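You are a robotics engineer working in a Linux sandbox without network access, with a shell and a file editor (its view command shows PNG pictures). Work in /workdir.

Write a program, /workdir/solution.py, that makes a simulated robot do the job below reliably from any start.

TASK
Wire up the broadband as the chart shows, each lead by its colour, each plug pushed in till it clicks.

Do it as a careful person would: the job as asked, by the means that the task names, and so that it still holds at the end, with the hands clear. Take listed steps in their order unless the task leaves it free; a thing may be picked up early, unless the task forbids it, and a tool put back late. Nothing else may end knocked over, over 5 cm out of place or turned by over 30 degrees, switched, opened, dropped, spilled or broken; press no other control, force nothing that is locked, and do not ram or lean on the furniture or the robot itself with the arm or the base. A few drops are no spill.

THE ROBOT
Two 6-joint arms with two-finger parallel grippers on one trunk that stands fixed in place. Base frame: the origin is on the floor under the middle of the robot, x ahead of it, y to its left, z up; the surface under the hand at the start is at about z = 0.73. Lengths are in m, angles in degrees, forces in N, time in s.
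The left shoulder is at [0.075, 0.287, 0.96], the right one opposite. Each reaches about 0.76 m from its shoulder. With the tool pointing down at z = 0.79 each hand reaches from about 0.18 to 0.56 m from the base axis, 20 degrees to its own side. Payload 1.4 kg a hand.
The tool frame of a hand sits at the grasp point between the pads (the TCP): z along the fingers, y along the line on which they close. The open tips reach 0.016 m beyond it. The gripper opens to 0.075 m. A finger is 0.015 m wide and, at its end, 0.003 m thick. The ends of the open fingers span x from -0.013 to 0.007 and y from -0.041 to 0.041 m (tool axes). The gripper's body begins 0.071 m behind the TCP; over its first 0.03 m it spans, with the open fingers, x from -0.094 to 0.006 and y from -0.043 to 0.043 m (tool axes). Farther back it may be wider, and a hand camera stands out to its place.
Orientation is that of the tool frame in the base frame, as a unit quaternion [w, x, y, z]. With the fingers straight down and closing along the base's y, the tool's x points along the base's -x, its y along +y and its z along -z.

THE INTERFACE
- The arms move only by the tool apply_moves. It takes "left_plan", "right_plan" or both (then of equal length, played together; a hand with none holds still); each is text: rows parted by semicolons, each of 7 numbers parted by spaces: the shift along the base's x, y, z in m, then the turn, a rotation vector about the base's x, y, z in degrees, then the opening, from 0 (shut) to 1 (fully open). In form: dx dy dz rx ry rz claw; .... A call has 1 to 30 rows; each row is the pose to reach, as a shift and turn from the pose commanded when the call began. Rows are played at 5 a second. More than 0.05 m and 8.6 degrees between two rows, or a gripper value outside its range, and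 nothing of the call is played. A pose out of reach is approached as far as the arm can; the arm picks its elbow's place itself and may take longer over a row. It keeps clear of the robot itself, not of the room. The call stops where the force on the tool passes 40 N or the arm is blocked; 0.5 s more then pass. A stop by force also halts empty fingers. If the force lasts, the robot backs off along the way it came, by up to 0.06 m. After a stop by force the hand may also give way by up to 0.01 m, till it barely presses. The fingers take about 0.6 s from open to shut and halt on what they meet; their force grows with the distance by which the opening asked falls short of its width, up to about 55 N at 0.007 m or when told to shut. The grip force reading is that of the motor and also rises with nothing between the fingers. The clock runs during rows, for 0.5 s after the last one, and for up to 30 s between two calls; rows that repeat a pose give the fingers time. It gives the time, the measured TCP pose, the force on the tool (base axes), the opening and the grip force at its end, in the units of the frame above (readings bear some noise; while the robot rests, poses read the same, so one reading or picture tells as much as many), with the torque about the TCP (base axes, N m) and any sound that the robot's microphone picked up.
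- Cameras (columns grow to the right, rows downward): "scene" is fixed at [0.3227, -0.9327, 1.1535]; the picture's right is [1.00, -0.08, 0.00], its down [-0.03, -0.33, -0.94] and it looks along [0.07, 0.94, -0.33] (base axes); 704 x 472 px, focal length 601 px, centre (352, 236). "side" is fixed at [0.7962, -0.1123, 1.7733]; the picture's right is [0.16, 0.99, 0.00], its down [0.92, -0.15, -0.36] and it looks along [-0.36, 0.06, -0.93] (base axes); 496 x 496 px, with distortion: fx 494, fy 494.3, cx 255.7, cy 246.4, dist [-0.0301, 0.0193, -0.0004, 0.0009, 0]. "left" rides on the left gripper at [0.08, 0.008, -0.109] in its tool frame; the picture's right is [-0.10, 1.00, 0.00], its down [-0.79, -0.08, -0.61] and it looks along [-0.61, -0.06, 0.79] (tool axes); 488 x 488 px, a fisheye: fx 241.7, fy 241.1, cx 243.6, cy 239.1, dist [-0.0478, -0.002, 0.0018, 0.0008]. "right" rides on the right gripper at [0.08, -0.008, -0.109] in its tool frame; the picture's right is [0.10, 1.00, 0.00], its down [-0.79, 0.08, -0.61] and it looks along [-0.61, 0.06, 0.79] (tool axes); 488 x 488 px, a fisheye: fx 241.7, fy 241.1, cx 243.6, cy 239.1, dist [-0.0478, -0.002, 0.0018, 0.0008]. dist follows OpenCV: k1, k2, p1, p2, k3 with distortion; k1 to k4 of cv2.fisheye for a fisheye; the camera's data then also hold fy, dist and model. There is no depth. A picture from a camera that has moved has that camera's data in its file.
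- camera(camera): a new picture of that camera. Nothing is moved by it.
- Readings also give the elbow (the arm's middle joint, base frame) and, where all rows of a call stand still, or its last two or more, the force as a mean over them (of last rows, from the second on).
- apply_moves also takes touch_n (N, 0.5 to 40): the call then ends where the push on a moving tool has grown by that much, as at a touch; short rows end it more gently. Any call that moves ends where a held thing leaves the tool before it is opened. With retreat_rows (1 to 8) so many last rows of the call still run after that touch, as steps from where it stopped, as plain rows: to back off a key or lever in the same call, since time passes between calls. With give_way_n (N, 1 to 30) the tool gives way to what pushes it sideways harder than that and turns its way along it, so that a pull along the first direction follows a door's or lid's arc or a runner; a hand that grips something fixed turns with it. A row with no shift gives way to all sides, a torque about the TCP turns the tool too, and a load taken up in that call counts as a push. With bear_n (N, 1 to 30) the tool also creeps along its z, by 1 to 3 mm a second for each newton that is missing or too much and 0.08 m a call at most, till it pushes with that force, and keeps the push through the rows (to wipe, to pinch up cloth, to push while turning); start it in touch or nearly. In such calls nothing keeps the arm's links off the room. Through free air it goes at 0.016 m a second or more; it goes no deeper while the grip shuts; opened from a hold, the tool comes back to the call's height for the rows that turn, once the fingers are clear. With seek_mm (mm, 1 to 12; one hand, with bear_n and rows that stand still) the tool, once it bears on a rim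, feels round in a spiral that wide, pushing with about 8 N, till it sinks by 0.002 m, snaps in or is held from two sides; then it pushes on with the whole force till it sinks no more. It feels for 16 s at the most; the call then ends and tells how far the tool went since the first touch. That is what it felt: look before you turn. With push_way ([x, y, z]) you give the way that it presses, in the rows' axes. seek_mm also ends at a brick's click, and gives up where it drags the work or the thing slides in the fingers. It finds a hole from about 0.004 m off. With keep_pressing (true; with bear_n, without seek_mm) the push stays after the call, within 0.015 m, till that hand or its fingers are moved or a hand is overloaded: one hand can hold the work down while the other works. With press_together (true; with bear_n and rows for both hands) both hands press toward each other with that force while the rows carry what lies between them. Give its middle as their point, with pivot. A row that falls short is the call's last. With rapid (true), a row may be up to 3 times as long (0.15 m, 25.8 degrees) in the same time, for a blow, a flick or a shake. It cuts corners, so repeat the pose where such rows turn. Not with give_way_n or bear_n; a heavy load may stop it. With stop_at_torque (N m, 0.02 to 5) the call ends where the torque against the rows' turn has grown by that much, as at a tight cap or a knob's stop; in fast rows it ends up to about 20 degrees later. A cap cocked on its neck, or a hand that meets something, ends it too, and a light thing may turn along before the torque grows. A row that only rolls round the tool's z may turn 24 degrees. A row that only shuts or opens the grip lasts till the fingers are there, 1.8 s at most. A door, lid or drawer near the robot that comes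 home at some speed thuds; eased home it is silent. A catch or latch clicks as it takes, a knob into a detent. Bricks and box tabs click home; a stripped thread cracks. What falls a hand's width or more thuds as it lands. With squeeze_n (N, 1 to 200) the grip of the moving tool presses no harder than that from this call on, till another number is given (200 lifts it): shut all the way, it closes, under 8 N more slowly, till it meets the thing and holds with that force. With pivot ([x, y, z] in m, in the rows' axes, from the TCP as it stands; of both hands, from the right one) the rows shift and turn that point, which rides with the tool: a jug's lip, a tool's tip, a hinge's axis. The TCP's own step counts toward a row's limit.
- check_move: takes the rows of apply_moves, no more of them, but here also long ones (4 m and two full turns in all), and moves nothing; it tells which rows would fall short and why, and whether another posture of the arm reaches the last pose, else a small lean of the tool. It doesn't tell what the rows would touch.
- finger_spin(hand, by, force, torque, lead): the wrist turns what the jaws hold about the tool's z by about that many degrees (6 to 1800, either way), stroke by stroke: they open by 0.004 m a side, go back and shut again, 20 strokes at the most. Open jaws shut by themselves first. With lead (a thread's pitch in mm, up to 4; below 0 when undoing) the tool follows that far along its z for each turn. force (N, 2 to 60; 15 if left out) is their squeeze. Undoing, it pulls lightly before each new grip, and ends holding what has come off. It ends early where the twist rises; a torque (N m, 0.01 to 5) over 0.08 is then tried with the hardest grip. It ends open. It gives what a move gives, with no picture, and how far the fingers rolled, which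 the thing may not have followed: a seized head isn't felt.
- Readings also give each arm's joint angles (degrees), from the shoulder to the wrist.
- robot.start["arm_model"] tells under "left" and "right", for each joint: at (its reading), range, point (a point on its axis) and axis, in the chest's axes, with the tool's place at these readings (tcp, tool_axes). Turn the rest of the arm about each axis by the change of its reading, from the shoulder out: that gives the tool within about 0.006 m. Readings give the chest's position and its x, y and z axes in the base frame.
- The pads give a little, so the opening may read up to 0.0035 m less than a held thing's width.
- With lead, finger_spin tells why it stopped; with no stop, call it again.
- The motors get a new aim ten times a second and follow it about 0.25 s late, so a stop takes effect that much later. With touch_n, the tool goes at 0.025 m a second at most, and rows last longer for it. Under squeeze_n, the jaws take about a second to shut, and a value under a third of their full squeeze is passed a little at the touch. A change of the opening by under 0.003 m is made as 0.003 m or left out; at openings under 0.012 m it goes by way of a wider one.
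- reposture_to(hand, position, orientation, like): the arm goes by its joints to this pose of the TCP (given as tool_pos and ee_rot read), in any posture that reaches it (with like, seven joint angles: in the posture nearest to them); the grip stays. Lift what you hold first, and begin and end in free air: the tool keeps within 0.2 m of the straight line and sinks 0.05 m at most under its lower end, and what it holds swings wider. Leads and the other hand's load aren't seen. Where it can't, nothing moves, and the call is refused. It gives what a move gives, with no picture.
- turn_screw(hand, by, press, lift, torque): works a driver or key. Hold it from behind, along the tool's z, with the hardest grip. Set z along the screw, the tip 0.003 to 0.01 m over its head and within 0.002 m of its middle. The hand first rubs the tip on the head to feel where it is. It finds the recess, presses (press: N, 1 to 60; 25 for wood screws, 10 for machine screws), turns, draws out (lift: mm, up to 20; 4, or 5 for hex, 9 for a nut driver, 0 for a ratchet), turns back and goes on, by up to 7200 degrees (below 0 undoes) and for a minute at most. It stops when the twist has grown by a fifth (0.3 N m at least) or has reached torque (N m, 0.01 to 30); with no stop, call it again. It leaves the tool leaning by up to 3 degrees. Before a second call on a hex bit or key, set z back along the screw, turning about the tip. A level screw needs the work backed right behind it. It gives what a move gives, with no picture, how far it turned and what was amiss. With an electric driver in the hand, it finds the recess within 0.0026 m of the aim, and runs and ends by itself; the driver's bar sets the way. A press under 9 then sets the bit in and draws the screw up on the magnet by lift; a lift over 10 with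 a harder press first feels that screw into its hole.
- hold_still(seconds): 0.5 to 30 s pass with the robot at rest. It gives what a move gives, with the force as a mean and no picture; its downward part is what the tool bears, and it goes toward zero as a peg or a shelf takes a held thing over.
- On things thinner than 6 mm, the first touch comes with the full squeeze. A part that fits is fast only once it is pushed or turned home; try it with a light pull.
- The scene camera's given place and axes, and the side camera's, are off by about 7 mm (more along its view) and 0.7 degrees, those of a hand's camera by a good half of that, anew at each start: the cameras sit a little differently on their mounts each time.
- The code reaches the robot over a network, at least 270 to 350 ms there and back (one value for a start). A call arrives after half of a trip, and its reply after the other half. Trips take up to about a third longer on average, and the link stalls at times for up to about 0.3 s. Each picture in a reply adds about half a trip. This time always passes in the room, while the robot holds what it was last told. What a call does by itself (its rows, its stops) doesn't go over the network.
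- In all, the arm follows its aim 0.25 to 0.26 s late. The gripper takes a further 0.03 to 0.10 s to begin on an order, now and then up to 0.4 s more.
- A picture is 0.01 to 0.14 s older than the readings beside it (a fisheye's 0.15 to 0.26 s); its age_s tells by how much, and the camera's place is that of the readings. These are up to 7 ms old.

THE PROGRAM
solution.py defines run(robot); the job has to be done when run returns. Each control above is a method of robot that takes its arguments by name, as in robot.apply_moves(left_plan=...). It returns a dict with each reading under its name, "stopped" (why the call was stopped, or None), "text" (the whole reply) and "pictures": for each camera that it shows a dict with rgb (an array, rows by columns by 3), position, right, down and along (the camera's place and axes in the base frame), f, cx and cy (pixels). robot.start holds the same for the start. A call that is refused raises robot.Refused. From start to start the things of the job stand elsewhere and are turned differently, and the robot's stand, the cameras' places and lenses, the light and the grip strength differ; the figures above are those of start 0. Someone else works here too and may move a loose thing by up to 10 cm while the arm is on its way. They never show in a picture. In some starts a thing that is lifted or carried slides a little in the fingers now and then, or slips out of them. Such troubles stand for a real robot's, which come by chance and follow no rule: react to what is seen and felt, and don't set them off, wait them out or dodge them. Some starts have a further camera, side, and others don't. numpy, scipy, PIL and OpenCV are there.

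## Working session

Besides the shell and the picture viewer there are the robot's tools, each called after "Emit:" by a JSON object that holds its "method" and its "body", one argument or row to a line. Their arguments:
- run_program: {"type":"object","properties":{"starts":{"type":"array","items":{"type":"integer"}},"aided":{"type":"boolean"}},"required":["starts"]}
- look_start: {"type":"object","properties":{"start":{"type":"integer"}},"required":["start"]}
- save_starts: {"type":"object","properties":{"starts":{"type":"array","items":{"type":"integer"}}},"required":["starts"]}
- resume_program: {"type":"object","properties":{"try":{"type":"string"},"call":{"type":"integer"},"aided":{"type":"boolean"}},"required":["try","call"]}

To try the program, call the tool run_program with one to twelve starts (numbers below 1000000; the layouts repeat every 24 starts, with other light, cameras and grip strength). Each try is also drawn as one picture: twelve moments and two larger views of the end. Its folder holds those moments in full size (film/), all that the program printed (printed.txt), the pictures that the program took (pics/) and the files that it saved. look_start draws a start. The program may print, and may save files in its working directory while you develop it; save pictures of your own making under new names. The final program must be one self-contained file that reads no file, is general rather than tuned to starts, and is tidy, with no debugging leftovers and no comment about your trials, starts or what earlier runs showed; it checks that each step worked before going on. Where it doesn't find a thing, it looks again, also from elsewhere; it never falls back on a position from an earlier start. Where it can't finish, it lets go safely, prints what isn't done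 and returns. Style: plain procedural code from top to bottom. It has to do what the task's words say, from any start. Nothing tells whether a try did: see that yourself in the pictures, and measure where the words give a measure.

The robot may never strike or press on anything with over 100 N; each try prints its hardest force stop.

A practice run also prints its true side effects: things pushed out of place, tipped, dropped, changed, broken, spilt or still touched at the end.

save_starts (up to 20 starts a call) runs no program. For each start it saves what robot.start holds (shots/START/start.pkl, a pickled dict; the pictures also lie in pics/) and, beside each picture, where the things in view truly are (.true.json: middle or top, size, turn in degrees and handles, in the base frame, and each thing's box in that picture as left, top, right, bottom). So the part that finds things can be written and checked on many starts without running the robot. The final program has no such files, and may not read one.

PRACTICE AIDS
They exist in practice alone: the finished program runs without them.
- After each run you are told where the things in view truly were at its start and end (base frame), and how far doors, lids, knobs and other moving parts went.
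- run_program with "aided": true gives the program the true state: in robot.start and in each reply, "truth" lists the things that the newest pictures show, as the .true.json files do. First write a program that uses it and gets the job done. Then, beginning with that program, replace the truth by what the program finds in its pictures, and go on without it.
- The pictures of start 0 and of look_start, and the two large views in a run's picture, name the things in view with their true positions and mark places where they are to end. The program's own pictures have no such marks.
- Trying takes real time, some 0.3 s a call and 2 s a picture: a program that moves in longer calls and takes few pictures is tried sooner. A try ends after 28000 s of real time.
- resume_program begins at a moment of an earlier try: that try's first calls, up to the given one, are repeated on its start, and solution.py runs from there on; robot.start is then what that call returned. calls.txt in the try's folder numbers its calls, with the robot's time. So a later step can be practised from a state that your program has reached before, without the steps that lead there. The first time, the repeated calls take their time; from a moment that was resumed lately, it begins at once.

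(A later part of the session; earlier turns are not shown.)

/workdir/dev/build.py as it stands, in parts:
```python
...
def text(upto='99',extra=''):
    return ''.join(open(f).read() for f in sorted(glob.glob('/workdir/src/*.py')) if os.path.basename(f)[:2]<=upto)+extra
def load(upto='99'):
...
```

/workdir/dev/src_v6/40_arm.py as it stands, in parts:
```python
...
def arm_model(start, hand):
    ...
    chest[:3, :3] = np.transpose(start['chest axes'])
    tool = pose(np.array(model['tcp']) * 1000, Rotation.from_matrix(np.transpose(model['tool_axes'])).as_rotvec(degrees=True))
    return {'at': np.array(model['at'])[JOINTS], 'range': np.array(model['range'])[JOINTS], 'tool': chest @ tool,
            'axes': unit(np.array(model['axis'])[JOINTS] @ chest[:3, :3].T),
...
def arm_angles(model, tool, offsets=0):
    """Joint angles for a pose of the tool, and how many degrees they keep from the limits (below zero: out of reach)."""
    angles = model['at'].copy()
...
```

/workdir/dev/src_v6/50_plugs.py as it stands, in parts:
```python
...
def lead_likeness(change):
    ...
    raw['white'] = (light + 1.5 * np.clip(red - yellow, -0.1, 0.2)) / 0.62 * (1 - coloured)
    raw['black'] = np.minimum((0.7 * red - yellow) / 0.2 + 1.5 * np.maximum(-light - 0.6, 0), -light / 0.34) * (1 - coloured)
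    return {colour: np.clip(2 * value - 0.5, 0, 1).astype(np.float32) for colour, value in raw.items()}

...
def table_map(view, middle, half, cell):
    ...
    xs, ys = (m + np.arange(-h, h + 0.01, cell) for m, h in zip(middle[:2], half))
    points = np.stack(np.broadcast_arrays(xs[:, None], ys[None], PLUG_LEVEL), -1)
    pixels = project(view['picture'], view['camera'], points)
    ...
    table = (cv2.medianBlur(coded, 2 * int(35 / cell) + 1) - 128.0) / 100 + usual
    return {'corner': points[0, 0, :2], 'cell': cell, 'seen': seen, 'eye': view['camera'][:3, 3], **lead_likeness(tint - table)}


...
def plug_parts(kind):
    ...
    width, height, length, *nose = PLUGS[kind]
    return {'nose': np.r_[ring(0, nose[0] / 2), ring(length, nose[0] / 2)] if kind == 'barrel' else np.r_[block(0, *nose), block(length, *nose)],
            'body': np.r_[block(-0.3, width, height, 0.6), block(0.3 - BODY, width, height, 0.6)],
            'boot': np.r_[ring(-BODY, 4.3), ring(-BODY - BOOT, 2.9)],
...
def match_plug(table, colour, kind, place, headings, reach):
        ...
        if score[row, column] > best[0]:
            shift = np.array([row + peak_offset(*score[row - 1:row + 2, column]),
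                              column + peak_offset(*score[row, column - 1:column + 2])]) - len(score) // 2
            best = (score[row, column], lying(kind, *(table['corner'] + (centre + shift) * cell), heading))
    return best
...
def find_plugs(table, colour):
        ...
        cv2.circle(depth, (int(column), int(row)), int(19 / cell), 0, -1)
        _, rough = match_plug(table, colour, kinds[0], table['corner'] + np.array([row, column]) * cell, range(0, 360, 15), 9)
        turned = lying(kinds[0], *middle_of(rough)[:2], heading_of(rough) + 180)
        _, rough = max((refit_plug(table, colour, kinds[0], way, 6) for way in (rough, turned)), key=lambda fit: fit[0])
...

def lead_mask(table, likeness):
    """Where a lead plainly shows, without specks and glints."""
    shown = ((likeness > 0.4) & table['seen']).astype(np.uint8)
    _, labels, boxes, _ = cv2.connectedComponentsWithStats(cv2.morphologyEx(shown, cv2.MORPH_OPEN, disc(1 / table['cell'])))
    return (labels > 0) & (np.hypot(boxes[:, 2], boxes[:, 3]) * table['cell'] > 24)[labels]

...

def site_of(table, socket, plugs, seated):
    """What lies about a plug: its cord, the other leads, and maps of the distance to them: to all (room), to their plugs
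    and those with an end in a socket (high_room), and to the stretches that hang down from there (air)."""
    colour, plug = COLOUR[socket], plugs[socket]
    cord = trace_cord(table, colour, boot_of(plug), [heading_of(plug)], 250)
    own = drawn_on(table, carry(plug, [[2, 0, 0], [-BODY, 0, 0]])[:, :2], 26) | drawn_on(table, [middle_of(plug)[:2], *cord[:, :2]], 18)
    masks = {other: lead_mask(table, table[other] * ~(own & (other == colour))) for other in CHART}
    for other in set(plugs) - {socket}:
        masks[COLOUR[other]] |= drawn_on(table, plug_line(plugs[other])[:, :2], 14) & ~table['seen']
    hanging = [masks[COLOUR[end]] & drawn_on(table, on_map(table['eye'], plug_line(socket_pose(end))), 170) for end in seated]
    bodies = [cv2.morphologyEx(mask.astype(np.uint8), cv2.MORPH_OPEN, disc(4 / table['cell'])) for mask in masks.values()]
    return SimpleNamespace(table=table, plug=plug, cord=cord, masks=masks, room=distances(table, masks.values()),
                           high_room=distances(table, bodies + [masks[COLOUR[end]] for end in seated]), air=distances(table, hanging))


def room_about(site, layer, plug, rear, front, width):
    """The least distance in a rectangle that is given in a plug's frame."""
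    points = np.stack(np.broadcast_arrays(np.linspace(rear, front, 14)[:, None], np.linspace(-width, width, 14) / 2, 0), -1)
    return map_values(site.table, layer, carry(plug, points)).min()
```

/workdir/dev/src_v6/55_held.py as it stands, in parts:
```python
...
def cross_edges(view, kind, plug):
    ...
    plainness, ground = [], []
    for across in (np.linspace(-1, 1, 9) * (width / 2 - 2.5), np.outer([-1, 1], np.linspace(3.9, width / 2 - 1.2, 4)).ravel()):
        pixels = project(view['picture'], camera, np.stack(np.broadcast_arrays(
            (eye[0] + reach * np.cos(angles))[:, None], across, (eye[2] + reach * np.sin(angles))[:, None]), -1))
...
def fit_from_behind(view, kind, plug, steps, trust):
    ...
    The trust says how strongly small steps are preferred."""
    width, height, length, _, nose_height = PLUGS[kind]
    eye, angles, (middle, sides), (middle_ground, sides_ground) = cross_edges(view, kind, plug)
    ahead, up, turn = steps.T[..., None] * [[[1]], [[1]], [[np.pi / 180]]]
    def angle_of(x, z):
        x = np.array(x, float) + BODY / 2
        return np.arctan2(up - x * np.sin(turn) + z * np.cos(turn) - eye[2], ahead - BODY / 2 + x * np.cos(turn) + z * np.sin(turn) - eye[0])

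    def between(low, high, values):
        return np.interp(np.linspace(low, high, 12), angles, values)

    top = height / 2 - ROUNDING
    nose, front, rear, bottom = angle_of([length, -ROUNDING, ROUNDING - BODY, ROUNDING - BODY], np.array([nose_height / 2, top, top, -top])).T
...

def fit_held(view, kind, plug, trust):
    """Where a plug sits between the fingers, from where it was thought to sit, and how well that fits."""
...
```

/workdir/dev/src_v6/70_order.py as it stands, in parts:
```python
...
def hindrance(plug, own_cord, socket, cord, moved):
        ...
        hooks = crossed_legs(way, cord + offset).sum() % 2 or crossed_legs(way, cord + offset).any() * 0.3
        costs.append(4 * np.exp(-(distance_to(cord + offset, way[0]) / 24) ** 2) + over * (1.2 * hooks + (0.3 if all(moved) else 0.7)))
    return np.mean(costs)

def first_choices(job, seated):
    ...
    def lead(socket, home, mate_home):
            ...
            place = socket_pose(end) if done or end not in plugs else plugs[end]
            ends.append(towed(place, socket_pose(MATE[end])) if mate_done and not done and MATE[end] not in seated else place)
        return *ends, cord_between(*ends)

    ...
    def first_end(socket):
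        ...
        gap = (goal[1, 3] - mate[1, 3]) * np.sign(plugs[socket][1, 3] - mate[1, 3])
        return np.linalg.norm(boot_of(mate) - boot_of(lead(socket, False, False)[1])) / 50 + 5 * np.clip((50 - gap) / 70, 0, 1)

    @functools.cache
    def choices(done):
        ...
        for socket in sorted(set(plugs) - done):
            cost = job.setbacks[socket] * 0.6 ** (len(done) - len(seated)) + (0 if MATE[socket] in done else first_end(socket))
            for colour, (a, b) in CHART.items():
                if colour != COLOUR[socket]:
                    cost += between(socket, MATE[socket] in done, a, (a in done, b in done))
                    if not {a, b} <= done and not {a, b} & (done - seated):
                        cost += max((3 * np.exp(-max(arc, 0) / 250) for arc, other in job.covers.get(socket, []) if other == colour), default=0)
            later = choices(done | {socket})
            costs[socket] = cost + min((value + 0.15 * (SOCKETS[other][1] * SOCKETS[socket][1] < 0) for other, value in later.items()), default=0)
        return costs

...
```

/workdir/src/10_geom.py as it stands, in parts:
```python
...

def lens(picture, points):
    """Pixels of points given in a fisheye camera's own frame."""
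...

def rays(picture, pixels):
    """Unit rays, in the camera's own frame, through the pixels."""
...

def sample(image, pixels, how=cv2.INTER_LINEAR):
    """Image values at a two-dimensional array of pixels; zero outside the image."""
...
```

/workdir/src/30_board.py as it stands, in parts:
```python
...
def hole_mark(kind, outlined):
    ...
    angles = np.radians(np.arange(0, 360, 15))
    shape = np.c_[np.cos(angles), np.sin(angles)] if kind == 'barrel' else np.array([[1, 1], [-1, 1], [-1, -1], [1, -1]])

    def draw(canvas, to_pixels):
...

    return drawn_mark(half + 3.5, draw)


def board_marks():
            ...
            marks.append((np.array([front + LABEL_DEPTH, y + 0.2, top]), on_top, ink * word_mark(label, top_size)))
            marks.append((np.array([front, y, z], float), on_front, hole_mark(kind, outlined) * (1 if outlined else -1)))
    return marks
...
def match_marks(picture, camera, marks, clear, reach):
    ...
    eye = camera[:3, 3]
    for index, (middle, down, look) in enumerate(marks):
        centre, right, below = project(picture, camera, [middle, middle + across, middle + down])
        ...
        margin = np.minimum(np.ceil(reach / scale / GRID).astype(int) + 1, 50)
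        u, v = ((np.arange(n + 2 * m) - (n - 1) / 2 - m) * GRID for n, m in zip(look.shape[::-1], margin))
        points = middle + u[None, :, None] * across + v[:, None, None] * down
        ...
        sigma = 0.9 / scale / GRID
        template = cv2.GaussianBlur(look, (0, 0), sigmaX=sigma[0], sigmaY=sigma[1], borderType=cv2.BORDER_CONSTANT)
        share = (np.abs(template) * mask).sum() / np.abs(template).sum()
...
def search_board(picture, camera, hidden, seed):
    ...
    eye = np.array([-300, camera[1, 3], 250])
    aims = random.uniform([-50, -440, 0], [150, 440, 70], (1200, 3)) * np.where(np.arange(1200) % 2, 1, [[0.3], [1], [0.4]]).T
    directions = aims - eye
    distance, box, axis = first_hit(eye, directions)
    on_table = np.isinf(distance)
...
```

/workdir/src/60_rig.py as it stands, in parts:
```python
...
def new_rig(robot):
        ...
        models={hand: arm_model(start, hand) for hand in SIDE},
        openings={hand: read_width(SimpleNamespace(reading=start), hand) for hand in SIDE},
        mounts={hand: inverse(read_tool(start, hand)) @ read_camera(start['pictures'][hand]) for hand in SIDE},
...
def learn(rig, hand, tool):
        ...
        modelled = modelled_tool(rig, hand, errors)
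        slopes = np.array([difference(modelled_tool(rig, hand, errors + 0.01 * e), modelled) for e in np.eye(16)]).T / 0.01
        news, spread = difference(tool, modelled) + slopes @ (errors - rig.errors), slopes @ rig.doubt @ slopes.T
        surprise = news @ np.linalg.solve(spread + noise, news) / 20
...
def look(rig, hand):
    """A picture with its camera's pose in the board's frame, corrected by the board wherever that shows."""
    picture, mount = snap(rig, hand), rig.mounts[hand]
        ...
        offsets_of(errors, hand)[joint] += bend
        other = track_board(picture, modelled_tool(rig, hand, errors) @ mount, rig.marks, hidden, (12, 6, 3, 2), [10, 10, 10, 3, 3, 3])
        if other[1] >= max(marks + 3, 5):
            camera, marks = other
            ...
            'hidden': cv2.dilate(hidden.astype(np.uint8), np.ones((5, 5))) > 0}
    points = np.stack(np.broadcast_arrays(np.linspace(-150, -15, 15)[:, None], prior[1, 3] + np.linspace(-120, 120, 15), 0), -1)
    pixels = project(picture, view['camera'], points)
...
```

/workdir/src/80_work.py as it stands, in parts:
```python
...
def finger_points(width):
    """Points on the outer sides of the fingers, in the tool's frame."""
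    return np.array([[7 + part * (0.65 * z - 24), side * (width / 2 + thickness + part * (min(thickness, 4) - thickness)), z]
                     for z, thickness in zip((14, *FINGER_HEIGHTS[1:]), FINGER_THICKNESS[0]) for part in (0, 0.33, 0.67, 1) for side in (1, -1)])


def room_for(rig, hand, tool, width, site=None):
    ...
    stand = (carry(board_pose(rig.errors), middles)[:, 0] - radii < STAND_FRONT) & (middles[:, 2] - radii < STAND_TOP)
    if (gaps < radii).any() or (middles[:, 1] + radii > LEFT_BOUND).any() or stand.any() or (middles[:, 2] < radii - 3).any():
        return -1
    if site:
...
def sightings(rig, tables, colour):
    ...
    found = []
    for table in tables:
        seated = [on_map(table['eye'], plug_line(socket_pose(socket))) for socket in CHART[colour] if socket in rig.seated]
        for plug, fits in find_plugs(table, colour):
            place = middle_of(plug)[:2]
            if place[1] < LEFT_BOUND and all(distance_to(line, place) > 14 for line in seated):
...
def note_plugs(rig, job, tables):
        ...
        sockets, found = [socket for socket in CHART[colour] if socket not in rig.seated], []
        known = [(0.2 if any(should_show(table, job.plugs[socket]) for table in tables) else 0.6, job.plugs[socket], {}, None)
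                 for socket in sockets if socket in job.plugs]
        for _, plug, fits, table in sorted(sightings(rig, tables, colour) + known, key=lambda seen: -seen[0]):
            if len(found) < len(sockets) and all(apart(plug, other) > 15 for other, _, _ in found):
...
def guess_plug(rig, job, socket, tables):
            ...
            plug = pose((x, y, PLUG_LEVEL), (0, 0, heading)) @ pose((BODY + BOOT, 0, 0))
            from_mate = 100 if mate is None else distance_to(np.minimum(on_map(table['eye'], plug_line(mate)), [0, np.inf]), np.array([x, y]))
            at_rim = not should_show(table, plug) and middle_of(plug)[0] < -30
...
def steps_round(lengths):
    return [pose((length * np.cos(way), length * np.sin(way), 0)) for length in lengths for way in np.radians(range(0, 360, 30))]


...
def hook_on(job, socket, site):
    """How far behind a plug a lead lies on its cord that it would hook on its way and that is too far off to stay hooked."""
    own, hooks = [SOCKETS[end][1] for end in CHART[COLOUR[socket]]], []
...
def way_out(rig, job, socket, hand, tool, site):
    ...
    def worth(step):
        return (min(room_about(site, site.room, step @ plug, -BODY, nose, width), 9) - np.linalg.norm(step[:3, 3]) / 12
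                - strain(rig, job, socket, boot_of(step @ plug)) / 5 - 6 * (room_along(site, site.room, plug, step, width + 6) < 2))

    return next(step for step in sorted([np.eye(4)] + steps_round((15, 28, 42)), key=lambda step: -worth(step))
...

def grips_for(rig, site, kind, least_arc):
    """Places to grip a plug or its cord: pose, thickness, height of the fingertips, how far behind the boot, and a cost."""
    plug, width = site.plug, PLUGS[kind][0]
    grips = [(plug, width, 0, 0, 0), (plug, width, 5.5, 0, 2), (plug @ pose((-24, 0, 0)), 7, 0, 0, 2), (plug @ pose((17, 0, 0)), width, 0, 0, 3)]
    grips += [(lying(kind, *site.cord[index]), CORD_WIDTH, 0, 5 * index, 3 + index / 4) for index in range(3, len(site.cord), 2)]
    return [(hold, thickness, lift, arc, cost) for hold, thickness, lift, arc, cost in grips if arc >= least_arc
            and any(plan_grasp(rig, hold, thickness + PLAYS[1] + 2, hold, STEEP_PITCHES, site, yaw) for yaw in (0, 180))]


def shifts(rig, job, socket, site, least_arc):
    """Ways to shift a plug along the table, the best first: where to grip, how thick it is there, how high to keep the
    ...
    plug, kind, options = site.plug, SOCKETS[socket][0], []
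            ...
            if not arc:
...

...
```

View /workdir/runs/029_start70/film.png

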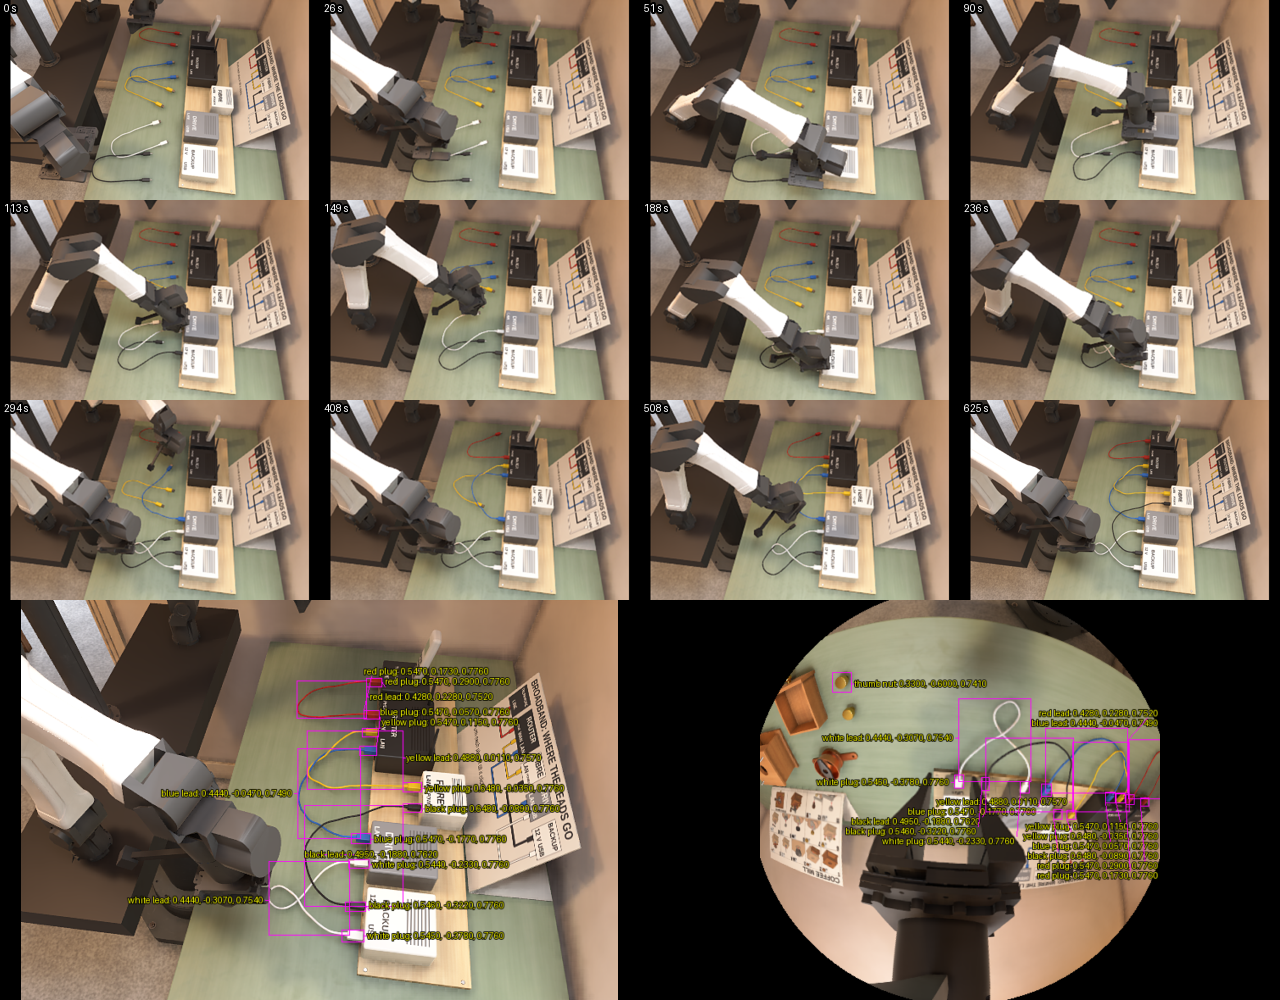

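```bash
cd /workdir; cat > /tmp/wrap.py <<'E'
def sub(f,a,b):
    s=open('/workdir/src/'+f).read();assert s.count(a)==1,(f,a,s.count(a));open('/workdir/src/'+f,'w').write(s.replace(a,b))
f='30_board.py'
sub(f,"""    shape = np.c_[np.cos(angles), np.sin(angles)] if kind == 'barrel' else np.array([[1, 1], [-1, 1], [-1, -1], [1, -1]])
""","""    circle, square = np.c_[np.cos(angles), np.sin(angles)], np.array([[1, 1], [-1, 1], [-1, -1], [1, -1]])
    shape = circle if kind == 'barrel' else square
""")
sub(f,"""    return drawn_mark(half + 3.5, draw)
""","""    return drawn_mark(half + 3.5, draw) * (1 if outlined else -1)
""")
sub(f,"""on_front, hole_mark(kind, outlined) * (1 if outlined else -1)))""","""on_front, hole_mark(kind, outlined)))""")
sub(f,"""    aims = random.uniform([-50, -440, 0], [150, 440, 70], (1200, 3)) * np.where(np.arange(1200) % 2, 1, [[0.3], [1], [0.4]]).T
""","""    aims = random.uniform([-50, -440, 0], [150, 440, 70], (1200, 3))
    aims[::2] *= [0.3, 1, 0.4]
""")
f='40_arm.py'
sub(f,"""    tool = pose(np.array(model['tcp']) * 1000, Rotation.from_matrix(np.transpose(model['tool_axes'])).as_rotvec(degrees=True))
""","""    axes = Rotation.from_matrix(np.transpose(model['tool_axes']))
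    tool = pose(np.array(model['tcp']) * 1000, axes.as_rotvec(degrees=True))
""")
sub(f,'"""Joint angles for a pose of the tool, and how many degrees they keep from the limits (below zero: out of reach)."""','"""Joint angles for a pose of the tool, and their margin to the limits (below zero: out of reach)."""')
f='50_plugs.py'
sub(f,"""    raw['black'] = np.minimum((0.7 * red - yellow) / 0.2 + 1.5 * np.maximum(-light - 0.6, 0), -light / 0.34) * (1 - coloured)
""","""    greyed = (0.7 * red - yellow) / 0.2 + 1.5 * np.maximum(-light - 0.6, 0)
    raw['black'] = np.minimum(greyed, -light / 0.34) * (1 - coloured)
""")
sub(f,"""'eye': view['camera'][:3, 3], **lead_likeness(tint - table)}""","""'eye': view['camera'][:3, 3],
            **lead_likeness(tint - table)}""")
sub(f,"""    return {'nose': np.r_[ring(0, nose[0] / 2), ring(length, nose[0] / 2)] if kind == 'barrel' else np.r_[block(0, *nose), block(length, *nose)],
""","""    return {'nose': np.vstack([ring(x, nose[0] / 2) if kind == 'barrel' else block(x, *nose) for x in (0, length)]),
""")
sub(f,"""        _, rough = match_plug(table, colour, kinds[0], table['corner'] + np.array([row, column]) * cell, range(0, 360, 15), 9)
""","""        place = table['corner'] + np.array([row, column]) * cell
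        _, rough = match_plug(table, colour, kinds[0], place, range(0, 360, 15), 9)
""")
sub(f,"""    shown = ((likeness > 0.4) & table['seen']).astype(np.uint8)
    _, labels, boxes, _ = cv2.connectedComponentsWithStats(cv2.morphologyEx(shown, cv2.MORPH_OPEN, disc(1 / table['cell'])))
""","""    _, labels, boxes, _ = cv2.connectedComponentsWithStats(thick_parts(table, (likeness > 0.4) & table['seen'], 1))
""")
sub(f,"""def lead_mask(table, likeness):""",'''def thick_parts(table, mask, radius):
    """Those parts of a mask on the map into which a disc of this radius fits."""
    return cv2.morphologyEx(mask.astype(np.uint8), cv2.MORPH_OPEN, disc(radius / table['cell']))


def lead_mask(table, likeness):''')
s=open('/workdir/src/'+f).read();a=s.index('def site_of(')
s=s[:a]+'''def site_of(table, socket, plugs, seated):
    """What lies about a plug: its cord, the other leads, and maps of the distance to them: to all (room), to their
    plugs and those with an end in a socket (high_room), and to the stretches that hang down from there (air)."""
    colour, plug = COLOUR[socket], plugs[socket]
    cord = trace_cord(table, colour, boot_of(plug), [heading_of(plug)], 250)
    own = drawn_on(table, carry(plug, [[2, 0, 0], [-BODY, 0, 0]])[:, :2], 26)
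    own |= drawn_on(table, [middle_of(plug)[:2], *cord[:, :2]], 18)
    masks = {other: lead_mask(table, table[other] * ~(own & (other == colour))) for other in CHART}
    for other in set(plugs) - {socket}:
        masks[COLOUR[other]] |= drawn_on(table, plug_line(plugs[other])[:, :2], 14) & ~table['seen']
    high = [thick_parts(table, mask, 4) for mask in masks.values()] + [masks[COLOUR[end]] for end in seated]
    hanging = [masks[COLOUR[end]] & drawn_on(table, on_map(table['eye'], plug_line(socket_pose(end))), 170)
               for end in seated]
    return SimpleNamespace(table=table, plug=plug, cord=cord, masks=masks, room=distances(table, masks.values()),
                           high_room=distances(table, high), air=distances(table, hanging))


def room_about(site, layer, plug, rear, front, width):
    """The least distance in a rectangle that is given in a plug's frame."""
    points = level_grid(np.linspace(rear, front, 14), np.linspace(-width, width, 14) / 2, 0)
    return map_values(site.table, layer, carry(plug, points)).min()
'''
open('/workdir/src/'+f,'w').write(s)
sub(f,"points = np.stack(np.broadcast_arrays(xs[:, None], ys[None], PLUG_LEVEL), -1)","points = level_grid(xs, ys, PLUG_LEVEL)")
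sub('10_geom.py',"def lens(picture, points):",'''def level_grid(xs, ys, z):
    """Points at one height, by rows of the same x."""
    return np.stack(np.broadcast_arrays(xs[:, None], ys[None], z), -1)


def lens(picture, points):''')
f='55_held.py'
sub(f,"""    for across in (np.linspace(-1, 1, 9) * (width / 2 - 2.5), np.outer([-1, 1], np.linspace(3.9, width / 2 - 1.2, 4)).ravel()):
""","""    beside_boot = np.linspace(3.9, width / 2 - 1.2, 4)
    for across in (np.linspace(-1, 1, 9) * (width / 2 - 2.5), np.r_[-beside_boot, beside_boot]):
""")
sub(f,"""        return np.arctan2(up - x * np.sin(turn) + z * np.cos(turn) - eye[2], ahead - BODY / 2 + x * np.cos(turn) + z * np.sin(turn) - eye[0])
""","""        return np.arctan2(up - x * np.sin(turn) + z * np.cos(turn) - eye[2],
                          ahead - BODY / 2 + x * np.cos(turn) + z * np.sin(turn) - eye[0])
""")
s=open('/workdir/src/'+f).read();a=s.index('    top = height / 2 - ROUNDING');b=s.index('def fit_held(')
s=s[:a]+'''    top, back = height / 2 - ROUNDING, ROUNDING - BODY
    nose, front, rear, bottom = angle_of([length, -ROUNDING, back, back], np.array([nose_height / 2, top, top, -top])).T
    highest, top_face = np.maximum(front, rear), (front - rear) / 0.02
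    score = np.interp(highest, angles, middle) + np.interp(bottom, angles, sides)
    score += np.clip(top_face, 0, 1) * (np.interp(rear, angles, middle) - 0.7)
    score += 0.5 * np.clip((nose - highest) / 0.012, 0, 1) * (np.interp(nose, angles, middle) - 1.2)
    for low, high, plainness, weight in ((rear, front, middle, np.clip(top_face - 1, 0, 1)), (bottom, rear, sides, 0.6)):
        inside = between(low + 0.014, high - 0.014, plainness)
        score -= weight * (inside.max(0) + inside.mean(0) - 1) / 2
    score += 1.5 * between(highest, highest + 0.03, middle_ground).mean(0)
    score -= 3 * between(highest - 0.04, highest, middle_ground).mean(0)
    score += (between(bottom - 0.03, bottom, sides_ground) - between(bottom, bottom + 0.03, sides_ground)).mean(0)
    best = np.argmax(score - trust * (np.log1p(np.square(steps / (2, 1, 2)).sum(1)) + np.square(steps[:, 0] / 4)))
    step = np.array([steps[best, 0], 0, steps[best, 1], 0, steps[best, 2], 0])
    return plug @ nudged(np.eye(4), step, np.array([-BODY / 2, 0, 0])), score[best]


'''+s[b:]
s=s.replace("    width, height, length, _, nose_height = PLUGS[kind]\n","    _, height, length, _, nose_height = PLUGS[kind]\n")
s=s.replace("for low, high, plainness, weight in ((rear, front, middle, np.clip(top_face - 1, 0, 1)), (bottom, rear, sides, 0.6)):\n        inside = between(low + 0.014, high - 0.014, plainness)","for low, high, edges, weight in ((rear, front, middle, np.clip(top_face - 1, 0, 1)), (bottom, rear, sides, 0.6)):\n        inside = between(low + 0.014, high - 0.014, edges)")
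open('/workdir/src/'+f,'w').write(s)
f='60_rig.py'
sub(f,"""        slopes = np.array([difference(modelled_tool(rig, hand, errors + 0.01 * e), modelled) for e in np.eye(16)]).T / 0.01
""","""        others = [modelled_tool(rig, hand, errors + 0.01 * e) for e in np.eye(16)]
        slopes = np.array([difference(other, modelled) for other in others]).T / 0.01
""")
sub(f,"""        other = track_board(picture, modelled_tool(rig, hand, errors) @ mount, rig.marks, hidden, (12, 6, 3, 2), [10, 10, 10, 3, 3, 3])
""","""        guess = modelled_tool(rig, hand, errors) @ mount
        other = track_board(picture, guess, rig.marks, hidden, (12, 6, 3, 2), [10, 10, 10, 3, 3, 3])
""")
sub(f,"points = np.stack(np.broadcast_arrays(np.linspace(-150, -15, 15)[:, None], prior[1, 3] + np.linspace(-120, 120, 15), 0), -1)","points = level_grid(np.linspace(-150, -15, 15), prior[1, 3] + np.linspace(-120, 120, 15), 0)")
sub(f,"""        openings={hand: read_width(SimpleNamespace(reading=start), hand) for hand in SIDE},""","""        openings={hand: start[hand + '_grip_width'] * 1000 for hand in SIDE},""")
sub(f,'''    """A picture with its camera's pose in the board's frame, corrected by the board wherever that shows."""''','''    """A view: a picture with its camera's pose in the board's frame, corrected by the board wherever that shows."""''')
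f='70_order.py'
sub(f,"""        costs.append(4 * np.exp(-(distance_to(cord + offset, way[0]) / 24) ** 2) + over * (1.2 * hooks + (0.3 if all(moved) else 0.7)))
""","""        near = np.exp(-(distance_to(cord + offset, way[0]) / 24) ** 2)
        costs.append(4 * near + over * (1.2 * hooks + (0.3 if all(moved) else 0.7)))
""")
sub(f,"""            ends.append(towed(place, socket_pose(MATE[end])) if mate_done and not done and MATE[end] not in seated else place)
""","""            drawn_along = mate_done and not done and MATE[end] not in seated
            ends.append(towed(place, socket_pose(MATE[end])) if drawn_along else place)
""")
sub(f,"""        return np.linalg.norm(boot_of(mate) - boot_of(lead(socket, False, False)[1])) / 50 + 5 * np.clip((50 - gap) / 70, 0, 1)
""","""        dragged = np.linalg.norm(boot_of(mate) - boot_of(lead(socket, False, False)[1]))
        return dragged / 50 + 5 * np.clip((50 - gap) / 70, 0, 1)

    def covered(socket, colour):
        arcs = [max(arc, 0) for arc, other in job.covers.get(socket, []) if other == colour]
        return 3 * np.exp(-min(arcs, default=np.inf) / 250)
""")
sub(f,"""            cost = job.setbacks[socket] * 0.6 ** (len(done) - len(seated)) + (0 if MATE[socket] in done else first_end(socket))
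""","""            cost = job.setbacks[socket] * 0.6 ** (len(done) - len(seated))
            cost += 0 if MATE[socket] in done else first_end(socket)
""")
sub(f,"""cost += max((3 * np.exp(-max(arc, 0) / 250) for arc, other in job.covers.get(socket, []) if other == colour), default=0)""","cost += covered(socket, colour)")
sub(f,"""            later = choices(done | {socket})
            costs[socket] = cost + min((value + 0.15 * (SOCKETS[other][1] * SOCKETS[socket][1] < 0) for other, value in later.items()), default=0)
""","""            later = [value + 0.15 * (SOCKETS[other][1] * SOCKETS[socket][1] < 0)
                     for other, value in choices(done | {socket}).items()]
            costs[socket] = cost + min(later, default=0)
""")
f='80_work.py'
sub(f,"""    return np.array([[7 + part * (0.65 * z - 24), side * (width / 2 + thickness + part * (min(thickness, 4) - thickness)), z]
                     for z, thickness in zip((14, *FINGER_HEIGHTS[1:]), FINGER_THICKNESS[0]) for part in (0, 0.33, 0.67, 1) for side in (1, -1)])
""","""    return np.array([[7 + part * (0.65 * z - 24), side * (width / 2 + thick + part * (min(thick, 4) - thick)), z]
                     for z, thick in zip((14, *FINGER_HEIGHTS[1:]), FINGER_THICKNESS[0])
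                     for part in (0, 0.33, 0.67, 1) for side in (1, -1)])
""")
sub(f,"""    if (gaps < radii).any() or (middles[:, 1] + radii > LEFT_BOUND).any() or stand.any() or (middles[:, 2] < radii - 3).any():
""","""    if ((gaps < radii) | stand | (middles[:, 1] + radii > LEFT_BOUND) | (middles[:, 2] < radii - 3)).any():
""")
sub(f,"""        seated = [on_map(table['eye'], plug_line(socket_pose(socket))) for socket in CHART[colour] if socket in rig.seated]
""","""        seated = [on_map(table['eye'], plug_line(socket_pose(end))) for end in CHART[colour] if end in rig.seated]
""")
sub(f,"""        known = [(0.2 if any(should_show(table, job.plugs[socket]) for table in tables) else 0.6, job.plugs[socket], {}, None)
                 for socket in sockets if socket in job.plugs]
""","""        known = [(0.2 if any(should_show(table, plug) for table in tables) else 0.6, plug, {}, None)
                 for plug in (job.plugs[socket] for socket in sockets if socket in job.plugs)]
""")
sub(f,"""    for table in tables:
        for x, y, heading in cord_ends(table, COLOUR[socket]):
""","""    for table in tables:
        mate_line = None if mate is None else np.minimum(on_map(table['eye'], plug_line(mate)), [0, np.inf])
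        for x, y, heading in cord_ends(table, COLOUR[socket]):
""")
sub(f,"distance_to(np.minimum(on_map(table['eye'], plug_line(mate)), [0, np.inf]), np.array([x, y]))","distance_to(mate_line, np.array([x, y]))")
sub(f,"""    return [pose((length * np.cos(way), length * np.sin(way), 0)) for length in lengths for way in np.radians(range(0, 360, 30))]
""","""    ways = np.radians(range(0, 360, 30))
    return [pose((length * np.cos(way), length * np.sin(way), 0)) for length in lengths for way in ways]
""")
sub(f,'''"""How far behind a plug a lead lies on its cord that it would hook on its way and that is too far off to stay hooked."""''','''"""How far behind a plug a lead lies on its cord that it would hook on its way and is too far off to stay so."""''')
sub(f,"""        return (min(room_about(site, site.room, step @ plug, -BODY, nose, width), 9) - np.linalg.norm(step[:3, 3]) / 12
                - strain(rig, job, socket, boot_of(step @ plug)) / 5 - 6 * (room_along(site, site.room, plug, step, width + 6) < 2))
""","""        gain = min(room_about(site, site.room, step @ plug, -BODY, nose, width), 9)
        crossing = room_along(site, site.room, plug, step, width + 6) < 2
        pull = strain(rig, job, socket, boot_of(step @ plug))
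        return gain - np.linalg.norm(step[:3, 3]) / 12 - pull / 5 - 6 * crossing
""")
s=open('/workdir/src/'+f).read();a=s.index('def grips_for(');b=s.index('def shift_plug(')
s=s[:a]+'''def grips_for(rig, site, kind, least_arc):
    """Places to grip a plug or its cord: pose, thickness, the fingertips' height, how far behind the boot, a cost."""
    plug, width = site.plug, PLUGS[kind][0]
    grips = [(plug, width, 0, 0, 0), (plug, width, 5.5, 0, 2),
             (plug @ pose((-24, 0, 0)), 7, 0, 0, 2), (plug @ pose((17, 0, 0)), width, 0, 0, 3)]
    grips += [(lying(kind, *site.cord[index]), CORD_WIDTH, 0, 5 * index, 3 + index / 4)
              for index in range(3, len(site.cord), 2)]
    return [(hold, thickness, lift, arc, cost) for hold, thickness, lift, arc, cost in grips if arc >= least_arc and any(
        plan_grasp(rig, hold, thickness + PLAYS[1] + 2, hold, STEEP_PITCHES, site, yaw) for yaw in (0, 180))]


def shifts(rig, job, socket, site, least_arc):
    """Ways to shift a plug along the table, the best first: where to grip, how thick it is there, how high to keep
    the fingertips, where to take that place, and where the plug then lies. With a least arc, the plug is pulled out
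    that far by its cord."""
    plug, kind, options = site.plug, SOCKETS[socket][0], []
    width, _, nose, *_ = PLUGS[kind]
    on_top = all(arc > 110 for arc, _ in job.covers.get(socket, []))
    for hold, thickness, lift, arc, cost in grips_for(rig, site, kind, least_arc):
        layer = site.high_room if lift else site.room
        free = room_about(site, layer, hold, -BODY / 2 - 9, -BODY / 2 + 9, thickness + PLAYS[1] + 8)
        covered = lift and room_about(site, site.room, plug, -BODY, 0, width - 4) < 1
        cost += 25 * (free < 1 or covered) - min(free, 6) / 2 + sum(15 for miss in job.misses if apart(hold, miss) < 12)
        height, hindrances = (22, site.air) if on_top and not arc else (min(4 + arc / 8, 12), site.high_room)
        for step in steps_round((25, 45, 70, 100, 140)[:4 + bool(arc)]):
            goal, length = step @ hold, np.linalg.norm(step[:3, 3])
            place = middle_of(goal)
            if not arc:
                turn = np.clip(np.clip(heading_of(hold), -25, 25) - heading_of(hold), -90, 90)
                goal = lying(kind, *place[:2], heading_of(hold) + turn)
                spot = goal @ inverse(hold) @ plug
                pull = strain(rig, job, socket, boot_of(spot))
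            elif step[:2, 3] @ hold[:2, 0] < -0.4 * length and apart(plug, goal) > arc + 35:
                spot = trailing(kind, place + (arc + 25) * unit(middle_of(plug) - place), place)
                pull = strain(rig, job, socket, place[:2], arc)
            else:
                continue
            crossing = (6 if arc else 14) * (room_along(site, hindrances, hold, step, thickness + 6) < 2)
            gain = min(room_about(site, site.room, spot, -BODY - 4, nose, width + PLAYS[1] + 8), 14)
            short = max(least_arc + 50 - apart(plug, spot), 0) if least_arc else 0
            short += max(middle_of(spot)[0] + 70, TABLE_EDGE + 60 - middle_of(spot)[0], 0)
            short += 30 * (not should_show(site.table, spot))
            effort = abs(length - 25 * job.visits[socket]) / 15 + crossing + pull / 3 + short / 4 + cost
            worth = 1.5 * gain - 20 * (gain < 1) - effort
            options.append((worth, hold, thickness, lift, pose((0, 0, height)) @ goal, spot))
    return [option[1:] for option in sorted(options, key=lambda option: -option[0])]


def plan_shift(rig, socket, site, options):
    """The first of the ways to shift a plug that a hand can go; if possible one to where the plug can then be taken,
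    best of all even if its cord turns it back."""
    kind = SOCKETS[socket][0]

    def workable(plug):
        return plan_grasp(rig, plug, PLUGS[kind][0] + PLAYS[1], socket_pose(socket), (36, 45), site)

    best = (option for option in options[:40]
            if workable(option[4]) and workable(trailing(kind, middle_of(option[4]), site.cord[:10][-1])))
    good = (option for option in options[:150] if workable(option[4]))
    for hold, thickness, lift, goal, spot in itertools.chain(best, good, options[:400]):
        for yaw in (0, 180):
            plan = plan_grasp(rig, hold, thickness + PLAYS[1] + 2, goal, STEEP_PITCHES, site, yaw)
            if plan:
                tool = pose((0, 0, lift)) @ grasp_pose(hold, plan[1], yaw)
                return plan[0], hold, thickness + PLAYS[1] + 2, tool, goal @ inverse(hold) @ tool, spot
    return None


'''+s[b:]
open('/workdir/src/'+f,'w').write(s)
sub(f,"""    return [(hold, thickness, lift, arc, cost) for hold, thickness, lift, arc, cost in grips if arc >= least_arc and any(
        plan_grasp(rig, hold, thickness + PLAYS[1] + 2, hold, STEEP_PITCHES, site, yaw) for yaw in (0, 180))]
""","""
    def reachable(hold, opening):
        return any(plan_grasp(rig, hold, opening, hold, STEEP_PITCHES, site, yaw) for yaw in (0, 180))

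    return [(hold, thickness, lift, arc, cost) for hold, thickness, lift, arc, cost in grips
            if arc >= least_arc and reachable(hold, thickness + PLAYS[1] + 2)]
""")
sub(f,"""    per_newton = np.sign(force) * (np.degrees(slopes[:3]).T @ axes[:, 0] + slopes[3:].T @ np.cross(lever, axes[:, 0])) / 1000
""","""    way = np.sign(force) * axes[:, 0]
    per_newton = (np.degrees(slopes[:3]).T @ way + slopes[3:].T @ np.cross(lever, way)) / 1000
""")
sub(f,"""pose(part * np.array(step)) @ tool)[0], here)[:3] for part in ([1, 0, 0], [0, 1, 1]))""","""pose(part * np.array(step)) @ tool)[0], here)[:3]
                    for part in ([1, 0, 0], [0, 1, 1]))""")
sub(f,"""        rows.append(difference(pose(aside + ahead * min((row + 1) / 10, 1)) @ arm_pose(model, angles + bends)[0], start))
""","""        travel = pose(aside + ahead * min((row + 1) / 10, 1))
        rows.append(difference(travel @ arm_pose(model, angles + bends)[0], start))
""")
sub(f,'''"""Pushes the held plug in by the step, then harder and with a wiggle while its nose is in the mouth; gives whether it clicked."""''','''"""Pushes the held plug in by the step, then harder and with a wiggle while its nose is in the mouth.
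    Gives whether it clicked."""''')
sub(f,"""    far = next((gap for gap in (35, 50, 65, 80) if room_for(rig, hand, at_height(tool_at(gap, 0, 20), CRUISE), width) > 0), 95)
    over = at_height(tool_at(far, 0, 20), CRUISE)
""","""    for far in (35, 50, 65, 80, 95):
        over = at_height(tool_at(far, 0, 20), CRUISE)
        if room_for(rig, hand, over, width) > 0:
            break
""")
sub(f,"""    outcome = 'on its side' if any(holds(rig, hand, PLUGS[SOCKETS[end][0]][1]) for end in (socket, mate)) else 'not gripped'
""","""    rolled = any(holds(rig, hand, PLUGS[SOCKETS[end][0]][1]) for end in (socket, mate))
    outcome = 'on its side' if rolled else 'not gripped'
""")
sub(f,'''"""Wires plug after plug, always the one that is best done next by the latest look, and checks them all at the end."""''','''"""Wires plug after plug, always the one that is best done next by the latest look. Checks them all at the end,
    and whenever one is heard to come out."""''')
sub(f,"""for socket in sorted(rig.seated, key=lambda socket: (job.pushed[socket][0] != rig.active, SOCKETS[socket][1])):""","""for socket in sorted(rig.seated, key=lambda end: (job.pushed[end][0] != rig.active, SOCKETS[end][1])):""")
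sub(f,"""    rig = new_rig(robot)
    job = SimpleNamespace(plugs={}, covers={}, pushed={}, misses=[], setbacks=collections.Counter(), visits=collections.Counter(), surveys=0,
                          outcomes=collections.defaultdict(list))
""","""    rig, job = new_rig(robot), new_job()
""")
sub(f,"""def take_plug(rig, job, socket, hand, pitch, opening):""",'''def new_job():
    """What is known of the plugs, by their sockets: where they lie, what lies on them, with which hand and pose they
    were pushed in, and how the tries at them have gone. The misses are places where a grip found nothing."""
    return SimpleNamespace(plugs={}, covers={}, pushed={}, outcomes=collections.defaultdict(list),
                           setbacks=collections.Counter(), visits=collections.Counter(), misses=[], surveys=0)


def take_plug(rig, job, socket, hand, pitch, opening):''')
# a latched plug is only pressed flush
s=open('/workdir/src/'+f).read();a=s.index('def is_home(');b=s.index('# ---------------------------------------------------------------- the job')
s=s[:a]+'''def is_home(rig, job, socket, clicked=True):
    """Looks at a socket from where its plug was pushed in. Unless that has clicked and is plainly home, it is
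    gripped anew and pressed: once if it only stands a little proud, else till it clicks."""
    hand, tool = job.pushed[socket]
    width = PLUGS[SOCKETS[socket][0]][0]
    for tries_left in (2, 1, 0):
        view = look_from(rig, hand, at_height(pose((-15, 0, 0)) @ tool, CRUISE), width + PLAYS[0])
        out, plainness = stands_out(view, socket)
        if clicked and out < 4.6 - 1.6 * tries_left and plainness > 2.3 or not tries_left:
            return out < (4.5 if clicked else 2)
        latched = clicked and 'pop' not in rig.sounds
        out *= plainness > 3.7
        if not set_astride(rig, hand, pose((-out, 0, 1.5)) @ tool) or not holds(rig, hand, width):
            let_go(rig, hand)
            return latched and (plainness > 1.5 or view['marks'] < 6)
        if latched and tries_left == 2:
            home = press(rig, hand, socket, [out, 0, 0], PUSH)
        else:
            home = press_home(rig, hand, socket, inverse(tool) @ socket_pose(socket), [out, 0, 0])
        let_go(rig, hand)
        if home:
            return True


'''+s[b:]
open('/workdir/src/'+f,'w').write(s)
E
rm -rf dev/src_v61; cp -r src dev/src_v61; python /tmp/wrap.py && python dev/build.py && awk 'length>120 {print NR": "$0}' solution.py; python -m py_compile solution.py; grep -n -B3 -A1 '^# -----' solution.py | cut -c1-100 | head -120
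```

```text
15-from scipy.spatial.transform import Rotation
16-
17-
18:# ---------------------------------------------------------------- the board, the leads and the c
19-
--
95-MATE = {socket: mate for a, b in CHART.values() for socket, mate in ((a, b), (b, a))}
96-
97-
98:# ---------------------------------------------------------------- the robot and the room
99-
--
123-TABLE_EDGE, LEFT_BOUND = -326, 500              # the table's near edge, and how far to the left
124-
125-
126:# ---------------------------------------------------------------- how the work is done
127-
--
141-CLICKS = {'snap', 'click'}                      # the sounds of a plug that goes home; one that 
142-ROUNDS = 100                                    # tries at a plug, all plugs together
143-
144:# ---------------------------------------------------------------- geometry and pictures
145-
--
264-    return values
265-
266-
267:# ---------------------------------------------------------------- the hand in its own camera
268-
--
334-    return mask > 0
335-
336-
337:# ---------------------------------------------------------------- the board in a hand camera
338-
--
515-
516-
517-
518:# ---------------------------------------------------------------- the arms' geometry
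519-
--
564-    return pose(turn=(0, 0, yaw)) @ pose(turn=(0, 180 - pitch, 0))
565-
566-
567:# ---------------------------------------------------------------- plugs on the table
568-
--
735-    return found
736-
737-
738:# ---------------------------------------------------------------- cords on the table
739-
--
831-    return map_values(site.table, layer, carry(plug, points)).min()
832-
833-
834:# ---------------------------------------------------------------- a plug seen from behind
835-
--
902-    return fit_from_behind(view, kind, plug, grid.reshape(-1, 3), trust)
903-
904-
905:# ---------------------------------------------------------------- moving and looking
906-
--
1073-    return False
1074-
1075-
1076:# ---------------------------------------------------------------- the order of the work
1077-
--
1179-    return choices(frozenset(seated))
1180-
1181-
1182:# ---------------------------------------------------------------- reach and room
1183-
--
1269-    return look(rig, hand)
1270-
1271-
1272:# ---------------------------------------------------------------- finding the plugs
1273-
--
1375-    return table, shown
1376-
1377-
1378:# ---------------------------------------------------------------- taking and shifting a plug
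1379-
--
1563-    return 'shifted' if gripped else 'not gripped'
1564-
1565-
1566:# ---------------------------------------------------------------- pushing home
1567-
--
1693-            return True
1694-
1695-
1696:# ---------------------------------------------------------------- the job
1697-
```

```bash
cd /workdir; python - <<'E'
s=open('dev/build.py').read()
s=s.replace("return ''.join(open(f).read() for f in sorted(glob.glob('/workdir/src/*.py')) if os.path.basename(f)[:2]<=upto)+extra","return '\\n\\n\\n'.join(open(f).read().strip('\\n') for f in sorted(glob.glob('/workdir/src/*.py')) if os.path.basename(f)[:2]<=upto)+'\\n'+extra")
open('dev/build.py','w').write(s)
E
python dev/build.py
cat > dev/lint.py <<'E'
import ast,re,builtins,collections,symtable
src=open('/workdir/solution.py').read();t=ast.parse(src)
names=collections.Counter(n.id for n in ast.walk(t) if isinstance(n,ast.Name) and isinstance(n.ctx,ast.Load))
top=set()
for n in t.body:
    if isinstance(n,ast.FunctionDef): top.add(n.name)
    elif isinstance(n,(ast.Assign,ast.AugAssign)): top|={m.id for x in (n.targets if hasattr(n,'targets') else [n.target]) for m in ast.walk(x) if isinstance(m,ast.Name)}
    elif isinstance(n,(ast.Import,ast.ImportFrom)): top|={a.asname or a.name for a in n.names}
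print('unused top:',[n for n in top if not names[n]])
def walk(s):
    for y in s.get_symbols():
        if y.is_global() and y.is_referenced() and y.get_name() not in top and not hasattr(builtins,y.get_name()): print('undefined',s.get_name(),y.get_name())
    for c in s.get_children(): walk(c)
walk(symtable.symtable(src,'s','exec'))
for f in t.body:
    if isinstance(f,ast.FunctionDef):
        L={n.id for n in ast.walk(f) if isinstance(n,ast.Name) and isinstance(n.ctx,ast.Load)};S={n.id for n in ast.walk(f) if isinstance(n,ast.Name) and isinstance(n.ctx,ast.Store)}|{a.arg for n in ast.walk(f) if isinstance(n,ast.arguments) for a in n.args}
        if S-L-{'_'}: print('unused in',f.name,S-L-{'_'})
        if S&top: print('shadows in',f.name,S&top)
print('long:',[i+1 for i,l in enumerate(src.split('\n')) if len(l)>120],'lines',src.count('\n'))
E
python dev/lint.py
cat > dev/t_same.py <<'E'
import sys,glob,types,pickle,copy,numpy as np
def load(d):
    m=types.ModuleType('m');exec('\n'.join(open(f).read() for f in sorted(glob.glob(d+'/*.py'))),m.__dict__);return m
A,B=load('/workdir/dev/'+sys.argv[1]),load('/workdir/src')
run='/workdir/runs/029_start70/';L=pickle.load(open(run+'log.pkl','rb'))
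states={}
for f in glob.glob(run+'state_*.pkl'): s=pickle.load(open(f,'rb'));states[s[0]]=s
def view(S,e):
    p=S.prepared(e['pic']);h=S.hand_mask(p,e['h'],e['M'],e['w'])
    return {'picture':p,'camera':e['T'],'marks':10,'hidden':S.cv2.dilate(h.astype(np.uint8),np.ones((5,5)))>0,'ground':e['state']['grounds'][e['h']]}
worst=0
for i,e in enumerate(L):
    o=[]
    for S in (A,B):
        v=view(S,e);r=[]
        if e['tag']=='push_home' and 'kind' in e: r=list(S.fit_held(v,e['kind'],e['plug'],0.8))
        elif e['tag']=='is_home' and i%3==0: r=list(S.stands_out(v,e['socket']))+list(S.track_board(v['picture'],e['T'],S.board_marks(),v['hidden'],(8,3,2),[3,3,3,.7,.7,.7])[:2])
        elif e['tag']=='find_board': r=[S.search_board(v['picture'],S.read_tool(e['r'],e['h'])@e['M'],v['hidden'],0)]
        elif e['tag']=='inspect' and e.get('plug') is not None and i%2:
            c,st,job,rd=copy.deepcopy(states[max(k for k in states if k<e['call'])]);rig=types.SimpleNamespace(reading=e['r'],**copy.deepcopy(e['state']));s=e['socket']
            t=S.table_map(v,S.middle_of(e['plug']),[180,200],0.8);S.note_plugs(rig,job,[t]);site=S.site_of(t,s,job.plugs,rig.seated)
            op=S.shifts(rig,job,s,site,0);pl=S.plan_shift(rig,s,site,op);S.guess_plug(rig,job,s,[t])
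            r=[list(S.first_choices(job,rig.seated).values()),site.room,site.high_room,site.air,[x[3] for x in op[:5]],*(pl or [0,0])[1:],job.plugs.get(s,0)]
        o.append(r)
    if o[0]:
        d=max(np.abs(np.array(a,float)-np.array(b,float)).max(initial=0) for a,b in zip(*o));worst=max(worst,d)
        if d>1e-3: print(i,e['tag'],d)
print('worst',worst)
E
python dev/t_same.py src_v6
```

```text
unused top: ['run', 'rays']
undefined top colour
undefined top ends
undefined top socket
undefined top a
undefined top b
undefined top mate
undefined top x
undefined top y
undefined top z
shadows in match_marks {'look'}
shadows in match_plug {'shift'}
shadows in wire {'play'}
long: [] lines 1823
worst 9.691802915767767e-12
```

```bash
cd /workdir; python - <<'E'
def sub(f,a,b):
    s=open('/workdir/src/'+f).read();assert s.count(a)==1,(f,a,s.count(a));open('/workdir/src/'+f,'w').write(s.replace(a,b))
s=open('src/10_geom.py').read();a=s.index('def rays(');b=s.index('def sample(');open('dev/rays.txt','w').write(s[a:b]);open('src/10_geom.py','w').write(s[:a]+s[b:])
sub('30_board.py','(middle, down, look) in','(middle, down, image) in');sub('30_board.py','look.shape[::-1]','image.shape[::-1]');sub('30_board.py','cv2.GaussianBlur(look, (0, 0), sigmaX=sigma[0], sigmaY=sigma[1], borderType','cv2.GaussianBlur(image, (0, 0), sigmaX=sigma[0], sigmaY=sigma[1], borderType')
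sub('50_plugs.py','''            shift = np.array([row + peak_offset(*score[row - 1:row + 2, column]),
                              column + peak_offset(*score[row, column - 1:column + 2])]) - len(score) // 2
            best = (score[row, column], lying(kind, *(table['corner'] + (centre + shift) * cell), heading))''','''            offset = np.array([row + peak_offset(*score[row - 1:row + 2, column]),
                               column + peak_offset(*score[row, column - 1:column + 2])]) - len(score) // 2
            best = (score[row, column], lying(kind, *(table['corner'] + (centre + offset) * cell), heading))''')
sub('80_work.py','''    plays = [play for play in PLAYS if room_about(site, site.room, plug, -BODY + 1, -5, width + play + 8) > 1]''','''    plays = [extra for extra in PLAYS if room_about(site, site.room, plug, -BODY + 1, -5, width + extra + 8) > 1]''')
E
python dev/build.py; python dev/lint.py | grep -v "undefined top"; python dev/t_same.py src_v6; rm -rf dev/src_v7; cp -r src dev/src_v7; python dev/build.py dev/hooks.py
```

```text
unused top: ['run']
long: [] lines 1811
worst 9.691802915767767e-12
```

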